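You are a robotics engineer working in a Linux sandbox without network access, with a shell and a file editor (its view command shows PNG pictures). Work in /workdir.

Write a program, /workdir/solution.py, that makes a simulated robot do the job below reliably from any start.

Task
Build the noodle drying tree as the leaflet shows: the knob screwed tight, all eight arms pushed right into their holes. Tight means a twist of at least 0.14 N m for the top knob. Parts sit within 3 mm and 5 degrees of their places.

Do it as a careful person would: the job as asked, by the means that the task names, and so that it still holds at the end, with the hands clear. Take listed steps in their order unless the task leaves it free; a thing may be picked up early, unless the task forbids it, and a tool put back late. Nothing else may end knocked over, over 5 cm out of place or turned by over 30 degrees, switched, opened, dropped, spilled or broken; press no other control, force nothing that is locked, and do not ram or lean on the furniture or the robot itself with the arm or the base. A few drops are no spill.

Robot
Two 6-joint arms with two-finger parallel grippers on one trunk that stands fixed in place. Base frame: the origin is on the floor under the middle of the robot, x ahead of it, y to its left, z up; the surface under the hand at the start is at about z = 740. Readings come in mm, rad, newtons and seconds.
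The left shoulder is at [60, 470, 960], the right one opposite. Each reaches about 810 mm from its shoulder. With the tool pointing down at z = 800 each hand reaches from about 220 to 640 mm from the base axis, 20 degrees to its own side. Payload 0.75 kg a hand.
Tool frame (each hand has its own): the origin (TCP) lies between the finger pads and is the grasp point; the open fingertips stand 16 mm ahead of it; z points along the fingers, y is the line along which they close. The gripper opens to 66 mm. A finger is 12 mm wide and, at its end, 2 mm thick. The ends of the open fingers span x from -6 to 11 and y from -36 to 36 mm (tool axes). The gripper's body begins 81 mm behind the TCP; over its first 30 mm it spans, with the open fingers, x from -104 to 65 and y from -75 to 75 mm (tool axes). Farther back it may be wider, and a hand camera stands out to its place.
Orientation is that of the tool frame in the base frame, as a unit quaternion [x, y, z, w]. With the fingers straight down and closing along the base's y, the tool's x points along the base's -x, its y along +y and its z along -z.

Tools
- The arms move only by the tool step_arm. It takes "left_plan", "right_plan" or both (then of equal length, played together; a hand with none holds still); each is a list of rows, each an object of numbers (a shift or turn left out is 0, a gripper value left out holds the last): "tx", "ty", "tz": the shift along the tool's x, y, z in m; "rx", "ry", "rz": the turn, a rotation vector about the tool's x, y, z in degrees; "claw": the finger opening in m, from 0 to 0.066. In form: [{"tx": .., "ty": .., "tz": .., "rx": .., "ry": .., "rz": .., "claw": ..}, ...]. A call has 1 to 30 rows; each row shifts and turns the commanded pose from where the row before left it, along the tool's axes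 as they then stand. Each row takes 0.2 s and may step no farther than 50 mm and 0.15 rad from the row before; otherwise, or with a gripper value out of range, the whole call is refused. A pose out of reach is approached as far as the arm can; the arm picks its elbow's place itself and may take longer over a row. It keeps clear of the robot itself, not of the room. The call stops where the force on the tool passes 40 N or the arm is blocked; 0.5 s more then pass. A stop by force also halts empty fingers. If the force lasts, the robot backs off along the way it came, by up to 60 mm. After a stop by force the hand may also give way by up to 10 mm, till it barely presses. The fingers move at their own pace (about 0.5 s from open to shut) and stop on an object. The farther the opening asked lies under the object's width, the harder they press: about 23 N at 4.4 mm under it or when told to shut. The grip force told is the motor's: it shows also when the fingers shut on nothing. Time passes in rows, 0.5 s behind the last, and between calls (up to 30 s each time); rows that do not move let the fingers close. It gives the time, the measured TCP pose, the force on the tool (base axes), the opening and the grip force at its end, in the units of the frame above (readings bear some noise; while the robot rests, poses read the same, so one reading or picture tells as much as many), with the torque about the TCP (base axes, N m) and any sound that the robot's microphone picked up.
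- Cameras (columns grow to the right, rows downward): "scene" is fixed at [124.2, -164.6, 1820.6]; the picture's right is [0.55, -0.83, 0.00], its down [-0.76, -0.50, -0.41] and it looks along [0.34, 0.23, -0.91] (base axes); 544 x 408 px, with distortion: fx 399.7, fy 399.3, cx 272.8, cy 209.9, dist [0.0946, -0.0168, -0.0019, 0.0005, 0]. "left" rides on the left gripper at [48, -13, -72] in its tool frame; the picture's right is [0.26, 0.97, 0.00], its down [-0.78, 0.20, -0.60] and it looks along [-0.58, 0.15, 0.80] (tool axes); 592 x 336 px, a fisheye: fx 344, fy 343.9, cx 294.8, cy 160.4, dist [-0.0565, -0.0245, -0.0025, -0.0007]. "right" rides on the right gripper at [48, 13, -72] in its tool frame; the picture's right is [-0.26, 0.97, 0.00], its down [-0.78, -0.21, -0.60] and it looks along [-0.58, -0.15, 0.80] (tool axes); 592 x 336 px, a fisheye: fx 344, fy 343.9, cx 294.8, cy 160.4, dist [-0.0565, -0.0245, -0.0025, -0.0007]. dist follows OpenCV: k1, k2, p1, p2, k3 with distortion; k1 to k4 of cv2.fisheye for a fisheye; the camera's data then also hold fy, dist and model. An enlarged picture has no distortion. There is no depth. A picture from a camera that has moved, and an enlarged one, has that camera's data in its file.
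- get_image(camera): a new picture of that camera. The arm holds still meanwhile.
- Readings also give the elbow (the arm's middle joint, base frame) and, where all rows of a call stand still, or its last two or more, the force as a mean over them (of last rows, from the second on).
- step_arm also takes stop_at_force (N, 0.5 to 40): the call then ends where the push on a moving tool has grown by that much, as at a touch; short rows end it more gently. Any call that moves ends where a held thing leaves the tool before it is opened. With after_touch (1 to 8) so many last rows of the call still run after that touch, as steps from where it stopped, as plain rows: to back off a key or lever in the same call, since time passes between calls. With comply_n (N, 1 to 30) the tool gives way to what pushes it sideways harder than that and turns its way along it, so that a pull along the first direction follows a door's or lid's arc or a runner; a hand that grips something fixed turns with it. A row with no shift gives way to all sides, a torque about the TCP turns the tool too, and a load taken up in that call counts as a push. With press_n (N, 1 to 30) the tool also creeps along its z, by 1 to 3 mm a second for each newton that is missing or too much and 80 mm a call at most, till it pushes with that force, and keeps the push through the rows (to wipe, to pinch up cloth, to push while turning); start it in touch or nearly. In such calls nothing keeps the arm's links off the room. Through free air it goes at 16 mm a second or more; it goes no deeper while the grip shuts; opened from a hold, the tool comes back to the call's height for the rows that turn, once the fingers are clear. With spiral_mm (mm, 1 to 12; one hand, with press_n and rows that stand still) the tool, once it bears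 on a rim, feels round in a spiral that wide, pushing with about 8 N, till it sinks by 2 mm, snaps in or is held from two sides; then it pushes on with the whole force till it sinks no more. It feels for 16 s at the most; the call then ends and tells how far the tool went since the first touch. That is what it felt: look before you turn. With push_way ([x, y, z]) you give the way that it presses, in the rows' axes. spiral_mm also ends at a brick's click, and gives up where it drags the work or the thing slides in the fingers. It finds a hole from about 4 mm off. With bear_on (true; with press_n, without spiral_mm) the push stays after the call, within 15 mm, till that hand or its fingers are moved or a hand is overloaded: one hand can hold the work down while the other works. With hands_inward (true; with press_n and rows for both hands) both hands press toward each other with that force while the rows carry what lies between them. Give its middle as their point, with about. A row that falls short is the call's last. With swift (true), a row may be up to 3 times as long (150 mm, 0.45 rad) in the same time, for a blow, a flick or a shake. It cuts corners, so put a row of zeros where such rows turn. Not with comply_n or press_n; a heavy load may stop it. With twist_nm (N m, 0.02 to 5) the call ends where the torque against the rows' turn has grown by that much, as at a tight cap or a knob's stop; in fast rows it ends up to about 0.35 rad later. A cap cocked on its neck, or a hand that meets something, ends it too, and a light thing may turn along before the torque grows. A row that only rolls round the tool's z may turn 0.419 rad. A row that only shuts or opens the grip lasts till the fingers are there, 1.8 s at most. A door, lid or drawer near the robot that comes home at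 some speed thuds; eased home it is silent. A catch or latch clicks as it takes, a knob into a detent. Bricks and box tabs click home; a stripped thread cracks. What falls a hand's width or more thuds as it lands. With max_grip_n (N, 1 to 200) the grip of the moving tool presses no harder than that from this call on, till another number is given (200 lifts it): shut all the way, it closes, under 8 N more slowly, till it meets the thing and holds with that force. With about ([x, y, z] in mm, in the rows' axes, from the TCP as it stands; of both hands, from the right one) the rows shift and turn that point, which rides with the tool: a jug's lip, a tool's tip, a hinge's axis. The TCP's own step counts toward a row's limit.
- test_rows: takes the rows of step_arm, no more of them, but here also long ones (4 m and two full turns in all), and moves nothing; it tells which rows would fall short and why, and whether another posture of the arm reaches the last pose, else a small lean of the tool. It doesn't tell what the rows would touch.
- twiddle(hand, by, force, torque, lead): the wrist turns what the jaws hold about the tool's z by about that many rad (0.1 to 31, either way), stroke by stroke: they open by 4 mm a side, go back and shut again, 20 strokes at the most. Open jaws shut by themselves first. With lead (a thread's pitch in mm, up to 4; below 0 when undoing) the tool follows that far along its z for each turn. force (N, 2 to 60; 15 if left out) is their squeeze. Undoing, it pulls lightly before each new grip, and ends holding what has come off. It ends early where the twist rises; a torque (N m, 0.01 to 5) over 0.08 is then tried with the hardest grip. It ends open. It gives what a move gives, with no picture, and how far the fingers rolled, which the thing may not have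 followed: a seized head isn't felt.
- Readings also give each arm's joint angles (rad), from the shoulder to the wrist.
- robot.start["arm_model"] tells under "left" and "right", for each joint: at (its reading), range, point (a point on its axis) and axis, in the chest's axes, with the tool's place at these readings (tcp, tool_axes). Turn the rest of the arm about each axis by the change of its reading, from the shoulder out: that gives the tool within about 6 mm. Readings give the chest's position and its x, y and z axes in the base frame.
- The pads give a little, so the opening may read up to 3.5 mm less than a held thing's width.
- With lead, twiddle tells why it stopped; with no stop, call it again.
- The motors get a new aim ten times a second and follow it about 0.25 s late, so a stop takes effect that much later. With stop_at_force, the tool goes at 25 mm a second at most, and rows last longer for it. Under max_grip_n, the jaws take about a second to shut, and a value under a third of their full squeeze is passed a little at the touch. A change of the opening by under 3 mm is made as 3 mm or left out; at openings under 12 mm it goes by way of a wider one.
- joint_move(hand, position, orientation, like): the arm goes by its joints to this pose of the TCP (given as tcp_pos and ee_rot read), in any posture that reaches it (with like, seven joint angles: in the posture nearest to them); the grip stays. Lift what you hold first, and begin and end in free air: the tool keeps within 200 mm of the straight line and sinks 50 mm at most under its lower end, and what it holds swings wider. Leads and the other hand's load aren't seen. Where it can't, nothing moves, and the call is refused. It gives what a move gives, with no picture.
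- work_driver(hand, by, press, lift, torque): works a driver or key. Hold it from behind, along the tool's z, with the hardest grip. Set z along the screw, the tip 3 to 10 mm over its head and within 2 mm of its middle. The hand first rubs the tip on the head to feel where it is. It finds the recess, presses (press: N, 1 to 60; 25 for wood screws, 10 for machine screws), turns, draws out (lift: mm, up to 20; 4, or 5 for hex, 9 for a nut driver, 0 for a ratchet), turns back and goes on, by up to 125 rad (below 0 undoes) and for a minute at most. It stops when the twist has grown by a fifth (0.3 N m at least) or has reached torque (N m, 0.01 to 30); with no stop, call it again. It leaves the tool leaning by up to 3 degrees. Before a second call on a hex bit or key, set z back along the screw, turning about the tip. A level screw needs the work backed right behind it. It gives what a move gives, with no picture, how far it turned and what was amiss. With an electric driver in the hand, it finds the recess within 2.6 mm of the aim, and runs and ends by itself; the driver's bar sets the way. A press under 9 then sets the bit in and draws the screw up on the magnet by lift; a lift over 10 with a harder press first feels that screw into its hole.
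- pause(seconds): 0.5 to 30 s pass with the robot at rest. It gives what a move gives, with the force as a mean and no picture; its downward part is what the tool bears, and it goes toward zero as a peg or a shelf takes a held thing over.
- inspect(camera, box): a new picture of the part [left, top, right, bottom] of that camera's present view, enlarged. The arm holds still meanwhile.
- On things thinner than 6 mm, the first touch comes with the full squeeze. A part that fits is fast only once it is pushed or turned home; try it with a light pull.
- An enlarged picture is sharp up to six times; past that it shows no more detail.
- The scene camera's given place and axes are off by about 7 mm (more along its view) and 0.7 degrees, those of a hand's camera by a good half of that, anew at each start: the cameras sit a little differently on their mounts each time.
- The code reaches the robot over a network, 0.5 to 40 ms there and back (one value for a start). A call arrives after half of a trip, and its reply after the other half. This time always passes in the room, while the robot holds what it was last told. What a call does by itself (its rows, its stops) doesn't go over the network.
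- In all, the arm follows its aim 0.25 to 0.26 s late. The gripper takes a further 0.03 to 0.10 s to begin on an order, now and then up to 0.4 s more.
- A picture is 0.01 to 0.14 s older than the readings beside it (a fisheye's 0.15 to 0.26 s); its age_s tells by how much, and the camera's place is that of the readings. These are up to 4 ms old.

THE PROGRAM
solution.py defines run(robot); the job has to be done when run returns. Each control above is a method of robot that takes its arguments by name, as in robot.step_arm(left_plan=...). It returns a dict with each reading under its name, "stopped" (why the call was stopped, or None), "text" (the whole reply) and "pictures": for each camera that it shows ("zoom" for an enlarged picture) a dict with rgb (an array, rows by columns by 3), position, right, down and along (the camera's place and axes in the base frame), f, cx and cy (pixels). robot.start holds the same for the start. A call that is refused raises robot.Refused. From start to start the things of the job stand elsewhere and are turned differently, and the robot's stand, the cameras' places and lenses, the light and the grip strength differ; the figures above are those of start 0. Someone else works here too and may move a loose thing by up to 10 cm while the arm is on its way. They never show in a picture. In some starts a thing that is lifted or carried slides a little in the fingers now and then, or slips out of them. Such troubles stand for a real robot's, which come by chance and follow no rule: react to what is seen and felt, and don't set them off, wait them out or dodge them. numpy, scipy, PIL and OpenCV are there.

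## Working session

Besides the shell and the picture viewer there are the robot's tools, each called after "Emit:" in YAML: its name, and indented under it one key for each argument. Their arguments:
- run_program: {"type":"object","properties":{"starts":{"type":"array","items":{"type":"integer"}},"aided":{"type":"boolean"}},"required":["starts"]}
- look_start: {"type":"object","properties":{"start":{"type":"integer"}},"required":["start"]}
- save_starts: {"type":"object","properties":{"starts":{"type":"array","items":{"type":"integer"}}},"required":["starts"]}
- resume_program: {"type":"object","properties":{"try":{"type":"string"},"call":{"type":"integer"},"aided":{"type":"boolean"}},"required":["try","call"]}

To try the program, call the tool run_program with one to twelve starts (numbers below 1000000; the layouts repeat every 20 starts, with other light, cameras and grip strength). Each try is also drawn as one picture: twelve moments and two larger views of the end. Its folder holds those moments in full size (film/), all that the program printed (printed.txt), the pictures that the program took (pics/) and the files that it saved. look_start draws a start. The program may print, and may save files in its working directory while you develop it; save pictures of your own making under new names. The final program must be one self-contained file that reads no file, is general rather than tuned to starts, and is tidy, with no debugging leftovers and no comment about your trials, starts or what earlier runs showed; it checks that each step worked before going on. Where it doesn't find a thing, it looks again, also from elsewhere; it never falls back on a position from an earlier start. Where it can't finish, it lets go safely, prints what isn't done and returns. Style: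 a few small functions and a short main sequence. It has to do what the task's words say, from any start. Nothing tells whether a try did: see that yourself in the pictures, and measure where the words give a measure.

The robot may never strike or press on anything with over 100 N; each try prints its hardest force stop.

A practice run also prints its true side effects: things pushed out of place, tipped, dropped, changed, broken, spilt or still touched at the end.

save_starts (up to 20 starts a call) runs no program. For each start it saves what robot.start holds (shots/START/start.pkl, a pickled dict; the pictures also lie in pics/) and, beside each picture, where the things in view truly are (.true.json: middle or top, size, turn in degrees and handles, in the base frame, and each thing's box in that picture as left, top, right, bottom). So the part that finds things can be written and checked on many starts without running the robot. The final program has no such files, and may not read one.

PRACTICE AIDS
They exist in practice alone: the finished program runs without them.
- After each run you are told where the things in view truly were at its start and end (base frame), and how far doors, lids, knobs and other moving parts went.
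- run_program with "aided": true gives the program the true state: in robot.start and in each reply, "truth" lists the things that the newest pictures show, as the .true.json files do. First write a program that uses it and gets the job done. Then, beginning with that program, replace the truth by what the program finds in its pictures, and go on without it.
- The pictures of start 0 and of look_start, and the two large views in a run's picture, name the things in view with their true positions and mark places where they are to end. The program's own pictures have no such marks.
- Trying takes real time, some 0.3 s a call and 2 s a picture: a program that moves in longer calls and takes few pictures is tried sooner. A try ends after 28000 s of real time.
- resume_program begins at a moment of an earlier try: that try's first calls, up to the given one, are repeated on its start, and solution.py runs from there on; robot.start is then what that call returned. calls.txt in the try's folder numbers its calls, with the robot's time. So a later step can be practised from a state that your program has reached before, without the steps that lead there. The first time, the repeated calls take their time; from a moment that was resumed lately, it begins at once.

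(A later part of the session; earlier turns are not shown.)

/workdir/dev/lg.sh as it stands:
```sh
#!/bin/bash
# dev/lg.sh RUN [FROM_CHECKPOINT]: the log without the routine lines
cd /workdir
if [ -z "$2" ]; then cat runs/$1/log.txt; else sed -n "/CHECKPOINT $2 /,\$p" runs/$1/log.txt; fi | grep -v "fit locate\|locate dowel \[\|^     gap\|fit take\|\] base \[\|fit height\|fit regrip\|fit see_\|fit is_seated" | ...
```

```bash
cd /workdir; for s in 32 37 24; do W=210 dev/lg.sh 065_start$s 13 | grep -v "fit \|CHECKP\|pressed" | sed 's/hub \[.*ALL/ALL/'| head -75; echo; done | cut -c1-170
```

```text
[991 t1762 c91] take dowel right lean 60 h 7 open 25 at [ 437.25 -273.68  763.62]
[1026 t1817 c93]   height 16.2 off [0.64 1.53] tilt [-0.43 -0.24] TRUE h 17.8 dz -1.0 hub [366.0, 50.0, 948.0] y-74.0 dowel y-28.0 t31 
[1029 t1820 c93]   height 10.2 off [-0.38 -0.19] tilt [-0.09 -0.31] TRUE h 10.7 dz -1.0 hub [368.0, 50.0, 948.0] y-73.0 dowel y-29.0 t32 
[1032 t1824 c93]   height 9.1 off [1.53 0.11] tilt [-1.38  0.36] TRUE h 9.7 dz 0.0 hub [363.0, 52.0, 948.0] y-72.0 dowel y-29.0 t31 
[1035 t1827 c93]   height -0.8 off [-1.32 -0.1 ] tilt [-0.99 -0.12] TRUE h -0.6 dz 1.0 hub [365.0, 50.0, 948.0] y-73.0 dowel y-28.0 t31 
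[1050 t1853 c95] seated dowel False [ 4.14 -0.52  2.31] TRUE h 0.3 dz -3.0 ALL d-165:-0.3 d-75:-0.3 d14:0.5 d104:-0.5 r-27:0.3
[1050 t1853 c95] push home from 2.3
[1050 t1853 c95]   come up dowel left lean 90 h 24
[1055 t1862 c95]   press right lean 35 aside -0 strain 0.35
[1079 t1901 c96]   height 2.0 off [ 3.46 -0.75] tilt [0.   0.36] TRUE h -0.1 dz -3.0 hub [369.0, 52.0, 948.0] y-73.0 dowel y-28.0 t35 
[1082 t1906 c96]   height 1.7 off [-0.88  0.37] tilt [-0.32  0.59] TRUE h -0.6 dz 2.0 hub [367.0, 53.0, 948.0] y-73.0 dowel y-28.0 t35 
[1085 t1909 c96]   height 1.7 off [-1.35  0.08] tilt [-0.45  0.81] TRUE h 0.3 dz 2.0 hub [365.0, 54.0, 948.0] y-73.0 dowel y-28.0 t35 
[1088 t1912 c97]   height 1.6 off [-1.58  0.62] tilt [-0.66  1.05] TRUE h -0.2 dz 3.0 hub [364.0, 54.0, 948.0] y-73.0 dowel y-27.0 t35 
[1091 t1915 c97]   height 1.7 off [-1.64  0.61] tilt [-0.91  1.36] TRUE h -1.0 dz 4.0 hub [363.0, 55.0, 948.0] y-73.0 dowel y-27.0 t35 
[1109 t1949 c98] seated dowel True [ 3.83 -0.07  0.82] TRUE h -0.6 dz -3.0 ALL d-165:-0.3 d-74:-0.7 d15:0.7 d105:-0.3 r-28:-0.6
[1117 t1966 c99] take dowel right lean 55 h 28 open 25 at [ 429.45 -307.71  763.09]
[1135 t2000 c100] take dowel left lean 60 h 42 open 25 at [ 480.57   -1.4  1029.5 ]
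[1178 t2073 c102]   height 14.3 off [-0.3  -0.28] tilt [-0.5   0.21] TRUE h 14.6 dz 0.0 hub [368.0, 50.0, 948.0] y-73.0 dowel y-118.0 t32 
[1181 t2076 c103]   height 6.0 off [-0.04  0.13] tilt [-0.3   0.26] TRUE h 6.6 dz -1.0 hub [368.0, 50.0, 948.0] y-75.0 dowel y-118.0 t32 
[1184 t2079 c103]   height -0.1 off [ 0.99 -0.33] tilt [-0.2   0.06] TRUE h -0.5 dz -1.0 hub [368.0, 50.0, 948.0] y-75.0 dowel y-119.0 t32 
[1199 t2107 c104] seated dowel True [2.72 0.94 0.97] TRUE h 0.4 dz -3.0 ALL d-165:-0.3 d-74:-1.0 d15:0.7 d105:-0.3 r-29:0.4 r61:0.4
[1205 t2120 c105] take dowel right lean 60 h 20 open 25 at [ 422.59 -340.69  763.04]
[1234 t2169 c106]   press left lean 35 aside -0 strain 0.33
[1251 t2195 c107]   height 15.9 off [ 1.   -0.15] tilt [0.09 0.28] TRUE h 15.2 dz 0.0 hub [369.0, 50.0, 948.0] y-74.0 dowel y-120.0 t1 
[1254 t2198 c107]   height 13.4 off [ 0.92 -0.2 ] tilt [0.13 0.2 ] TRUE h 13.0 dz 0.0 hub [369.0, 50.0, 948.0] y-75.0 dowel y-120.0 t1 
[1257 t2201 c107]   height 5.7 off [0.9  0.08] tilt [0.18 0.04] TRUE h 5.8 dz 0.0 hub [369.0, 50.0, 948.0] y-75.0 dowel y-120.0 t1 
[1260 t2204 c107]   height 0.2 off [1.51 1.47] tilt [0.18 0.01] TRUE h -0.5 dz 0.0 hub [369.0, 50.0, 948.0] y-74.0 dowel y-120.0 t1 
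[1277 t2234 c109] seated dowel True [ 5.3  -1.21  0.19] TRUE h 2.2 dz -3.0 ALL d-164:-1.0 d-74:0.3 d15:0.7 d105:-0.3 r-120:2.2 r-29:1.2 r63:1.2
[1281 t2241 c110] take dowel right lean 60 h 27 open 25 at [ 414.88 -373.55  762.84]
[1311 t2292 c112]   press left lean 35 aside -0 strain 0.32
[1329 t2319 c112]   height 15.3 off [-0.18 -0.68] tilt [-0.    0.01] TRUE h 17.0 dz 0.0 hub [370.0, 49.0, 948.0] y-74.0 dowel y150.0 t74 
[1332 t2322 c112]   height 11.9 off [-0.16  0.09] tilt [ 0.06 -0.02] TRUE h 13.4 dz 0.0 hub [370.0, 49.0, 948.0] y-74.0 dowel y150.0 t74 
[1335 t2326 c112]   height 4.2 off [-0.42  0.08] tilt [ 0.03 -0.09] TRUE h 6.2 dz 0.0 hub [370.0, 49.0, 948.0] y-74.0 dowel y150.0 t74 
[1338 t2329 c112]   height -2.5 off [-0.05 -0.15] tilt [ 0.07 -0.16] TRUE h -0.5 dz 0.0 hub [370.0, 49.0, 948.0] y-74.0 dowel y150.0 t74 
[1355 t2363 c115] seated dowel True [ 3.32 -0.73  0.56] TRUE h -0.5 dz -3.0 ALL d-164:-1.0 d-74:-0.7 d15:1.0 d105:-0.3 r-120:3.1 r-28:2.1 r62:1.6 r151:-0.5
[1363 t2375 c116] seated dowel True [ 3.35 -0.5   0.56] TRUE h -0.5 dz -3.0 ALL d-164:-1.0 d-74:-0.7 d15:1.0 d105:-0.3 r-120:3.1 r-28:2.1 r62:1.6 r151:-0.5
[1375 t2399 c118] seated dowel True [ 5.42 -1.03  0.55] TRUE h 3.1 dz -4.0 ALL d-164:-1.0 d-74:-0.7 d15:1.0 d105:-0.3 r-120:3.1 r-28:2.1 r62:1.6 r151:-0.5
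[1385 t2421 c119] seated dowel False [3.55 2.35 2.99] TRUE h 1.6 dz -3.0 ALL d-164:-1.0 d-74:-0.7 d15:1.0 d105:-0.3 r-120:3.1 r-28:2.1 r62:1.6 r151:-0.5
[1385 t2421 c119] push home from 3.0
[1385 t2421 c120]   come up dowel left lean 60 h 42
[1390 t2431 c120]   press right lean 35 aside 0 strain 0.35
[1413 t2469 c121]   height 2.7 off [3.22 3.47] tilt [ 0.06 -0.05] TRUE h 1.6 dz -3.0 hub [369.0, 51.0, 948.0] y-74.0 dowel y-116.0 t37 
[1416 t2474 c121]   height 0.9 off [1.43 0.14] tilt [-0.  -0.2] TRUE h -0.5 dz 0.0 hub [369.0, 50.0, 948.0] y-74.0 dowel y-119.0 t37 
[1433 t2506 c122] seated dowel True [ 2.96 -0.43  1.05] TRUE h -0.5 dz -3.0 ALL d-164:0.3 d-74:-0.7 d15:1.0 d106:0.0 r-120:2.2 r-27:2.5 r61:-0.5 r151:0.4
[1441 t2517 c124] seated dowel False [3.43 3.11 2.97] TRUE h 2.5 dz -4.0 ALL d-164:0.3 d-74:-0.7 d15:1.0 d106:0.0 r-120:2.2 r-27:2.5 r61:-0.5 r151:0.4
[1441 t2517 c124] push home from 3.0
[1441 t2517 c124]   come up dowel left lean 90 h 24
[1446 t2526 c124]   press right lean 35 aside -0 strain 0.35
[1466 t2558 c125]   height 2.9 off [3.65 2.2 ] tilt [0.29 0.14] TRUE h 2.5 dz -4.0 hub [370.0, 52.0, 948.0] y-74.0 dowel y-27.0 t36 
[1469 t2564 c125]   height -0.5 off [-0.91  0.83] tilt [0.22 0.09] TRUE h -1.0 dz 1.0 hub [369.0, 52.0, 948.0] y-74.0 dowel y-29.0 t35 
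[1486 t2596 c127] seated dowel True [2.73 0.63 0.08] TRUE h -0.1 dz -3.0 ALL d-164:0.0 d-74:-0.7 d15:1.0 d106:0.0 r-120:2.2 r-28:-0.1 r61:-0.5 r151:0.4
[1494 t2608 c128] seated dowel True [ 3.32 -0.69  0.62] TRUE h 0.0 dz -3.0 ALL d-164:0.0 d-74:-0.7 d15:1.0 d106:0.0 r-120:2.2 r-28:-0.1 r61:-0.5 r151:0.4
[1502 t2619 c129] seated dowel True [ 2.99 -1.02  0.9 ] TRUE h 0.0 dz -3.0 ALL d-164:0.0 d-74:-0.7 d15:1.0 d106:0.0 r-120:2.2 r-28:-0.1 r61:-0.5 r151:0.4
[1514 t2643 c131] seated dowel True [3.9  0.95 0.94] TRUE h -0.7 dz -3.0 ALL d-164:0.0 d-74:-0.7 d15:1.0 d106:0.0 r-120:2.2 r-28:-0.1 r61:-0.5 r151:0.4
[1525 t2666 c133] seated dowel False [ 3.23 -0.85  2.04] TRUE h 1.0 dz -3.0 ALL d-164:0.0 d-74:-0.7 d15:1.0 d106:0.0 r-120:2.2 r-28:-0.1 r61:-0.5 r151:0.4
[1525 t2666 c133] push home from 2.0
[1525 t2666 c133]   come up dowel left lean 60 h 42
[1530 t2675 c133]   press right lean 35 aside -0 strain 0.35
[1552 t2712 c134]   height 1.6 off [ 2.64 -0.96] tilt [0.15 0.59] TRUE h 1.2 dz -3.0 hub [369.0, 51.0, 884.0] y-164.0 dowel y15.0 t51 
[1555 t2715 c134]   height 0.3 off [0.09 0.41] tilt [0.08 0.52] TRUE h -0.7 dz 0.0 hub [369.0, 51.0, 884.0] y-164.0 dowel y16.0 t51 
[1572 t2746 c135] seated dowel True [2.73 0.52 0.49] TRUE h -0.4 dz -3.0 ALL d-164:0.0 d-74:-0.7 d17:-0.4 d106:0.0 r-120:2.2 r-28:-0.6 r61:0.4 r152:-0.1
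[1580 t2758 c137] seated dowel True [3.32 0.62 0.84] TRUE h -0.1 dz -3.0 ALL d-164:0.0 d-74:-0.7 d17:-0.4 d106:0.0 r-120:2.2 r-28:-0.6 r61:0.4 r152:-0.1
[1592 t2782 c139] seated dowel True [ 5.72 -1.11  1.08] TRUE h 2.2 dz -4.0 ALL d-164:0.0 d-74:-0.7 d17:-0.4 d106:0.0 r-120:2.2 r-28:-0.6 r61:0.4 r152:-0.1
[1602 t2804 c140] seated dowel True [ 2.74 -0.56  1.73] TRUE h 0.4 dz -3.0 ALL d-164:0.0 d-74:-0.7 d17:-0.4 d106:0.0 r-120:2.2 r-28:-0.6 r61:0.4 r152:-0.1
[1610 t2815 c142] seated dowel True [2.75 1.16 0.11] TRUE h -0.6 dz -3.0 ALL d-164:0.0 d-74:-0.7 d17:-0.4 d106:0.0 r-120:2.2 r-28:-0.6 r61:0.4 r152:-0.1
[1618 t2827 c143] seated dowel True [ 3.31 -1.4   0.7 ] TRUE h 0.0 dz -3.0 ALL d-164:0.0 d-74:-0.7 d17:-0.4 d106:0.0 r-120:2.2 r-28:-0.6 r61:0.4 r152:-0.1
[1626 t2838 c144] seated dowel True [ 2.9  -1.11  0.95] TRUE h 0.0 dz -3.0 ALL d-164:0.0 d-74:-0.7 d17:-0.4 d106:0.0 r-120:2.2 r-28:-0.6 r61:0.4 r152:-0.1
[1637 t2860 c146] seated dowel True [3.92 0.9  0.93] TRUE h -0.7 dz -3.0 ALL d-164:0.0 d-74:-0.7 d17:-0.4 d106:0.0 r-120:2.2 r-28:-0.6 r61:0.4 r152:-0.1
[1648 t2883 c147] seated dowel True [2.66 0.79 0.47] TRUE h -0.4 dz -3.0 ALL d-164:0.0 d-74:-0.7 d17:-0.4 d106:0.0 r-120:2.2 r-28:-0.6 r61:0.4 r152:-0.1

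[1077 t1885 c99] take dowel right lean 60 h 20 open 25 at [ 555.24 -215.44  762.71]
[1116 t1949 c102]   height 18.2 off [1.47 1.36] tilt [0.05 0.22] TRUE h 17.9 dz -2.0 hub [418.0, 94.0, 948.0] y-177.0 dowel y138.0 t73 
[1119 t1952 c102]   height 13.7 off [-0.89  0.48] tilt [0.14 0.04] TRUE h 13.5 dz 0.0 hub [419.0, 94.0, 948.0] y-177.0 dowel y138.0 t73 
[1122 t1955 c103]   height 8.2 off [-1.61  0.63] tilt [0.04 0.18] TRUE h 7.2 dz 1.0 hub [419.0, 94.0, 948.0] y-176.0 dowel y137.0 t74 
[1125 t1958 c103]   height 6.1 off [-0.06  0.49] tilt [-0.77  0.96] TRUE h 5.8 dz 0.0 hub [416.0, 97.0, 949.0] y-177.0 dowel y138.0 t73 
[1128 t1962 c103]   height -0.4 off [-0.47 -0.3 ] tilt [-0.85  1.1 ] TRUE h -0.6 dz 2.0 hub [415.0, 97.0, 948.0] y-177.0 dowel y138.0 t73 
[1144 t1996 c105] seated dowel True [ 2.95  0.59 -0.02] TRUE h -0.5 dz -3.0 ALL d-177:1.1 d-85:1.3 d4:1.2 d94:0.2 r-42:-0.5
[1151 t2013 c106] take dowel right lean 70 h 26 open 25 at [ 557.29 -248.74  763.21]
[1167 t2040 c107] take dowel left lean 60 h 50 open 25 at [ 538.16    1.02 1032.06]
[1211 t2124 c110]   height 18.1 off [ 3.25 -0.88] tilt [-0.39 -0.84] TRUE h 18.6 dz -2.0 hub [417.0, 90.0, 948.0] y-176.0 dowel y48.0 t105 
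[1214 t2127 c110]   height 11.6 off [-0.89  0.15] tilt [ 0.11 -0.2 ] TRUE h 11.5 dz 1.0 hub [419.0, 93.0, 948.0] y-177.0 dowel y49.0 t105 
[1217 t2130 c110]   height 4.9 off [-1.15  0.37] tilt [ 0.09 -0.18] TRUE h 4.5 dz 1.0 hub [419.0, 93.0, 948.0] y-177.0 dowel y49.0 t106 
[1220 t2134 c110]   height -0.4 off [ 0.24 -0.63] tilt [-0.32 -0.68] TRUE h -0.5 dz 0.0 hub [418.0, 91.0, 948.0] y-176.0 dowel y48.0 t106 
[1238 t2168 c112] seated dowel True [ 3.24 -0.68  0.39] TRUE h -0.5 dz -3.0 ALL d-177:1.1 d-85:1.3 d4:1.2 d94:0.2 r-41:-1.2 r48:-0.5
[1244 t2182 c112] take dowel right lean 75 h 17 open 25 at [ 559.24 -284.07  763.26]
[1271 t2224 c114]   press left lean 45 aside -15 strain 0.45
[1289 t2251 c114]   height 14.9 off [-0.29 -0.06] tilt [ 0.17 -0.04] TRUE h 15.1 dz 0.0 hub [420.0, 93.0, 948.0] y-177.0 dowel y49.0 t15 
[1292 t2254 c114]   height 7.4 off [0.51 0.17] tilt [ 0.12 -0.02] TRUE h 8.1 dz 0.0 hub [419.0, 94.0, 948.0] y-177.0 dowel y50.0 t15 
[1295 t2258 c115]   height 1.6 off [0.69 0.19] tilt [0.44 0.02] TRUE h 2.4 dz 0.0 hub [420.0, 94.0, 948.0] y-177.0 dowel y50.0 t15 
[1298 t2260 c115]   height -1.7 off [ 0.7  -0.16] tilt [0.72 0.4 ] TRUE h -0.4 dz 0.0 hub [421.0, 96.0, 948.0] y-177.0 dowel y50.0 t15 
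[1316 t2291 c116] seated dowel True [ 2.64 -0.26  0.25] TRUE h -0.4 dz -3.0 ALL d-177:1.1 d-85:1.3 d4:1.2 d94:0.2 r-131:-0.4 r-42:0.1 r47:-0.6
[1323 t2307 c117] take dowel right lean 75 h 32 open 25 at [ 561.57 -319.62  763.24]
[1355 t2362 c119]   press left lean 35 aside -0 strain 0.33
[1374 t2390 c120]   height 15.2 off [ 0.57 -2.28] tilt [ 0.38 -0.08] TRUE h 17.8 dz 0.0 hub [421.0, 91.0, 948.0] y-176.0 dowel y-43.0 t90 
[1377 t2393 c120]   height 11.0 off [-0.35  0.57] tilt [ 0.31 -0.07] TRUE h 12.9 dz 1.0 hub [420.0, 92.0, 948.0] y-176.0 dowel y-41.0 t91 
[1380 t2396 c120]   height 4.5 off [-0.19  0.87] tilt [ 0.3  -0.11] TRUE h 6.6 dz 0.0 hub [420.0, 92.0, 948.0] y-177.0 dowel y-41.0 t91 
[1383 t2400 c120]   height -1.3 off [-0.42  1.21] tilt [ 0.4  -0.21] TRUE h 1.0 dz 1.0 hub [420.0, 92.0, 948.0] y-175.0 dowel y-41.0 t91 
[1401 t2434 c123] seated dowel True [ 4.64 -1.3   0.68] TRUE h 0.9 dz -3.0 ALL d-177:1.2 d-85:1.3 d4:2.2 d95:0.3 r-129:-0.9 r-40:-0.3 r50:0.3 r138:0.9
[1409 t2447 c125] seated dowel True [ 4.65 -1.42  0.7 ] TRUE h 0.9 dz -3.0 ALL d-177:1.2 d-85:1.3 d4:2.2 d95:0.3 r-129:-0.9 r-40:-0.3 r50:0.3 r138:0.9
[1417 t2458 c126] seated dowel True [2.65 1.43 0.21] TRUE h -0.9 dz -3.0 ALL d-177:1.2 d-85:1.3 d4:2.2 d95:0.3 r-129:-0.9 r-40:-0.3 r50:0.3 r138:0.9
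[1425 t2470 c127] seated dowel True [3.03 0.3  0.4 ] TRUE h 0.3 dz -3.0 ALL d-177:1.2 d-85:1.3 d4:2.2 d95:0.3 r-129:-0.9 r-40:-0.3 r50:0.3 r138:0.9
[1433 t2483 c129] seated dowel True [2.73 0.65 0.49] TRUE h -0.3 dz -3.0 ALL d-177:1.2 d-85:1.3 d4:2.2 d95:0.3 r-129:-0.9 r-40:-0.3 r50:0.3 r138:0.9
[1441 t2497 c131] seated dowel True [ 3.5  -1.49  1.37] TRUE h 1.2 dz -3.0 ALL d-177:1.2 d-85:1.3 d4:2.2 d95:0.3 r-129:-0.9 r-40:-0.3 r50:0.3 r138:0.9
[1449 t2508 c132] seated dowel True [3.69 1.35 1.46] TRUE h 0.3 dz -3.0 ALL d-177:1.2 d-85:1.3 d4:2.2 d95:0.3 r-129:-0.9 r-40:-0.3 r50:0.3 r138:0.9
[1457 t2520 c134] seated dowel True [3.18 1.07 1.33] TRUE h 1.3 dz -3.0 ALL d-177:1.2 d-85:1.3 d4:2.2 d95:0.3 r-129:-0.9 r-40:-0.3 r50:0.3 r138:0.9
[1465 t2533 c136] seated dowel True [3.33 1.97 1.72] TRUE h 2.2 dz -3.0 ALL d-177:1.2 d-85:1.3 d4:2.2 d95:0.3 r-129:-0.9 r-40:-0.3 r50:0.3 r138:0.9

[951 t1707 c89] take dowel right lean 75 h 26 open 25 at [ 486.59 -228.5   764.03]
[984 t1758 c91]   height 17.6 off [1.89 1.61] tilt [-0.34 -0.71] TRUE h 17.2 dz -3.0 hub [337.0, 67.0, 948.0] y23.0 dowel y-21.0 t44 
[987 t1761 c91]   height 16.9 off [ 0.5  -0.41] tilt [-0.81 -0.65] TRUE h 16.6 dz 0.0 hub [335.0, 67.0, 948.0] y23.0 dowel y-22.0 t45 
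[990 t1764 c91]   height 16.4 off [ 0.69 -0.99] tilt [-1.41 -0.38] TRUE h 15.7 dz 0.0 hub [333.0, 68.0, 949.0] y24.0 dowel y-22.0 t45 
[993 t1767 c92]   height 16.5 off [ 0.58 -0.84] tilt [-1.98  0.15] TRUE h 16.1 dz 1.0 hub [331.0, 70.0, 949.0] y23.0 dowel y-23.0 t44 
[1003 t1783 c92]   height 16.0 off [1.4 1.9] tilt [-0.42 -0.52] TRUE h 16.4 dz -2.0 hub [336.0, 67.0, 948.0] y24.0 dowel y-22.0 t44 
[1006 t1786 c92]   height 15.1 off [1.23 1.24] tilt [-1.18 -0.54] TRUE h 14.6 dz 0.0 hub [334.0, 67.0, 948.0] y24.0 dowel y-22.0 t44 
[1009 t1789 c93]   height 8.7 off [-0.69 -0.9 ] tilt [-0.24 -0.7 ] TRUE h 8.1 dz 0.0 hub [337.0, 67.0, 948.0] y22.0 dowel y-23.0 t45 
[1012 t1792 c93]   height 8.5 off [3.39 0.34] tilt [-1.77 -0.31] TRUE h 8.1 dz -3.0 hub [332.0, 68.0, 949.0] y22.0 dowel y-23.0 t44 
[1015 t1796 c93]   height 11.4 off [0.99 0.25] tilt [-0.07 -0.48] TRUE h 10.5 dz -2.0 hub [338.0, 67.0, 948.0] y25.0 dowel y-23.0 t43 
[1018 t1800 c93]   height 4.7 off [ 0.68 -0.23] tilt [-0.25 -0.58] TRUE h 4.2 dz -1.0 hub [337.0, 67.0, 948.0] y24.0 dowel y-22.0 t43 
[1021 t1803 c94]   height -0.6 off [1.27 0.05] tilt [-0.92 -0.41] TRUE h 0.1 dz -1.0 hub [334.0, 68.0, 948.0] y24.0 dowel y-22.0 t44 
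[1035 t1828 c95] seated dowel True [ 2.71 -0.32  0.24] TRUE h -0.3 dz -3.0 ALL d-156:-1.0 d-65:-0.6 d25:-0.6 d114:-0.1 r-22:-0.3
[1042 t1844 c96] take dowel right lean 70 h 26 open 25 at [ 487.54 -263.34  762.96]
[1059 t1873 c97] take dowel left lean 60 h 50 open 25 at [ 450.37   -0.76 1028.79]
[1106 t1952 c100]   height 17.1 off [ 1.14 -0.51] tilt [-0.52 -1.48] TRUE h 15.9 dz 1.0 hub [336.0, 64.0, 948.0] y24.0 dowel y69.0 t2 
[1109 t1955 c100]   height 11.3 off [-2.27 -0.3 ] tilt [-0.14 -0.57] TRUE h 10.5 dz 3.0 hub [337.0, 67.0, 948.0] y23.0 dowel y69.0 t2 
[1112 t1959 c100]   height 4.5 off [-0.47  0.18] tilt [-0.   -0.58] TRUE h 4.2 dz 1.0 hub [337.0, 67.0, 948.0] y22.0 dowel y69.0 t2 
[1115 t1962 c100]   height -0.1 off [ 0.64 -0.69] tilt [-0.2  -1.08] TRUE h -1.2 dz 0.0 hub [337.0, 65.0, 948.0] y23.0 dowel y68.0 t1 
[1131 t1992 c102] seated dowel True [4.03 0.07 1.64] TRUE h 1.0 dz -3.0 ALL d-156:-1.0 d-65:-0.6 d25:-0.6 d114:-0.1 r-22:-0.8 r68:1.0
[1137 t2006 c102] take dowel right lean 75 h 17 open 25 at [ 488.37 -298.79  763.32]
[1167 t2052 c104]   press left lean 45 aside -30 strain 0.48
[1186 t2081 c105]   height 17.2 off [1.39 0.45] tilt [ 0.14 -0.  ] TRUE h 16.4 dz -2.0 hub [338.0, 69.0, 948.0] y23.0 dowel y69.0 t1 
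[1189 t2084 c105]   height 16.3 off [0.06 0.46] tilt [0.26 0.55] TRUE h 17.4 dz 0.0 hub [339.0, 72.0, 948.0] y23.0 dowel y69.0 t1 
[1192 t2087 c105]   height 8.4 off [-2.05  0.56] tilt [-0.15 -0.56] TRUE h 7.9 dz 1.0 hub [337.0, 67.0, 948.0] y24.0 dowel y69.0 t1 
[1195 t2090 c105]   height 1.4 off [-0.43  0.09] tilt [-0.06 -0.32] TRUE h 1.6 dz 0.0 hub [338.0, 68.0, 948.0] y24.0 dowel y69.0 t1 
[1198 t2093 c105]   height -0.5 off [0.9  0.37] tilt [0.06 0.11] TRUE h -0.7 dz -1.0 hub [338.0, 70.0, 948.0] y24.0 dowel y69.0 t1 
[1215 t2121 c107] seated dowel True [3.11 1.18 0.58] TRUE h 0.3 dz -3.0 ALL d-155:-0.6 d-65:-0.6 d25:-0.6 d115:-0.6 r-111:0.3 r-22:-0.3 r69:0.6
[1219 t2128 c107] take dowel right lean 60 h 7 open 25 at [ 488.75 -333.54  762.97]
[1248 t2177 c109]   press left lean 35 aside -0 strain 0.33
[1265 t2202 c109]   height 15.3 off [-0.81 -1.51] tilt [ 0.07 -0.16] TRUE h 16.2 dz 1.0 hub [339.0, 66.0, 948.0] y24.0 dowel y158.0 t75 
[1268 t2205 c109]   height 13.2 off [-0.06 -0.2 ] tilt [ 0.2  -0.24] TRUE h 13.6 dz 1.0 hub [339.0, 66.0, 948.0] y24.0 dowel y158.0 t75 
[1271 t2208 c110]   height 6.1 off [0.04 0.48] tilt [ 0.24 -0.2 ] TRUE h 7.0 dz 1.0 hub [339.0, 66.0, 948.0] y24.0 dowel y158.0 t75 
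[1274 t2212 c110]   height -0.4 off [-0.04  0.03] tilt [ 0.3  -0.22] TRUE h 1.0 dz 1.0 hub [339.0, 66.0, 948.0] y24.0 dowel y158.0 t75 
[1291 t2244 c112] seated dowel False [ 3.83 -0.57  2.33] TRUE h 1.9 dz -3.0 ALL d-155:-0.6 d-65:-0.1 d24:0.3 d114:0.3 r-112:-0.3 r-22:-0.3 r69:0.3 r158:1.9
[1291 t2244 c112] push home from 2.3
[1291 t2244 c112]   come up dowel left lean 60 h 35
[1296 t2253 c113]   press right lean 35 aside 30 strain 0.42
[1316 t2286 c113]   height 2.4 off [ 3.13 -0.61] tilt [ 0.15 -0.37] TRUE h 1.6 dz -2.0 hub [339.0, 69.0, 948.0] y24.0 dowel y158.0 t74 
[1319 t2291 c113]   height 1.0 off [ 1.15 -0.56] tilt [ 0.58 -0.74] TRUE h -0.7 dz 0.0 hub [340.0, 68.0, 948.0] y24.0 dowel y159.0 t73 
[1322 t2294 c113]   height 0.7 off [ 1.04 -0.6 ] tilt [ 0.8  -0.93] TRUE h 0.3 dz 1.0 hub [342.0, 67.0, 948.0] y24.0 dowel y159.0 t73 
[1340 t2326 c115] seated dowel True [ 3.68 -0.3   1.37] TRUE h 0.6 dz -3.0 ALL d-156:-0.1 d-66:-0.1 d24:-1.0 d114:-0.1 r-109:0.5 r-21:0.3 r70:0.9 r159:0.6
[1348 t2337 c116] seated dowel True [ 3.72 -0.48  1.45] TRUE h 0.6 dz -3.0 ALL d-156:-0.1 d-66:-0.1 d24:-1.0 d114:-0.1 r-109:0.5 r-21:0.3 r70:0.9 r159:0.6
[1360 t2362 c118] seated dowel True [3.35 2.15 0.76] TRUE h 0.5 dz -3.0 ALL d-156:-0.1 d-66:-0.1 d24:-1.0 d114:-0.1 r-109:0.5 r-21:0.3 r70:0.9 r159:0.6
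[1370 t2384 c120] seated dowel True [3.79 1.21 1.93] TRUE h 0.9 dz -3.0 ALL d-156:-0.1 d-66:-0.1 d24:-1.0 d114:-0.1 r-109:0.5 r-21:0.3 r70:0.9 r159:0.6
[1378 t2396 c121] seated dowel True [2.63 1.01 0.89] TRUE h 0.3 dz -3.0 ALL d-156:-0.1 d-66:-0.1 d24:-1.0 d114:-0.1 r-109:0.5 r-21:0.3 r70:0.9 r159:0.6
[1386 t2408 c123] seated dowel True [2.99 0.63 0.71] TRUE h -0.1 dz -3.0 ALL d-156:-0.1 d-66:-0.1 d24:-1.0 d114:-0.1 r-109:0.5 r-21:0.3 r70:0.9 r159:0.6
[1394 t2420 c124] seated dowel True [ 3.71 -0.09  0.51] TRUE h -0.1 dz -3.0 ALL d-156:-0.1 d-66:-0.1 d24:-1.0 d114:-0.1 r-109:0.5 r-21:0.3 r70:0.9 r159:0.6
[1405 t2443 c126] seated dowel True [3.28 0.52 0.75] TRUE h -0.1 dz -3.0 ALL d-156:-0.1 d-66:-0.1 d24:-1.0 d114:-0.1 r-109:0.5 r-21:0.3 r70:0.9 r159:0.6
[1415 t2464 c127] seated dowel True [ 3.   -0.2   0.49] TRUE h -1.0 dz -3.0 ALL d-156:-0.1 d-66:-0.1 d24:-1.0 d114:-0.1 r-109:0.5 r-21:0.3 r70:0.9 r159:0.6
```

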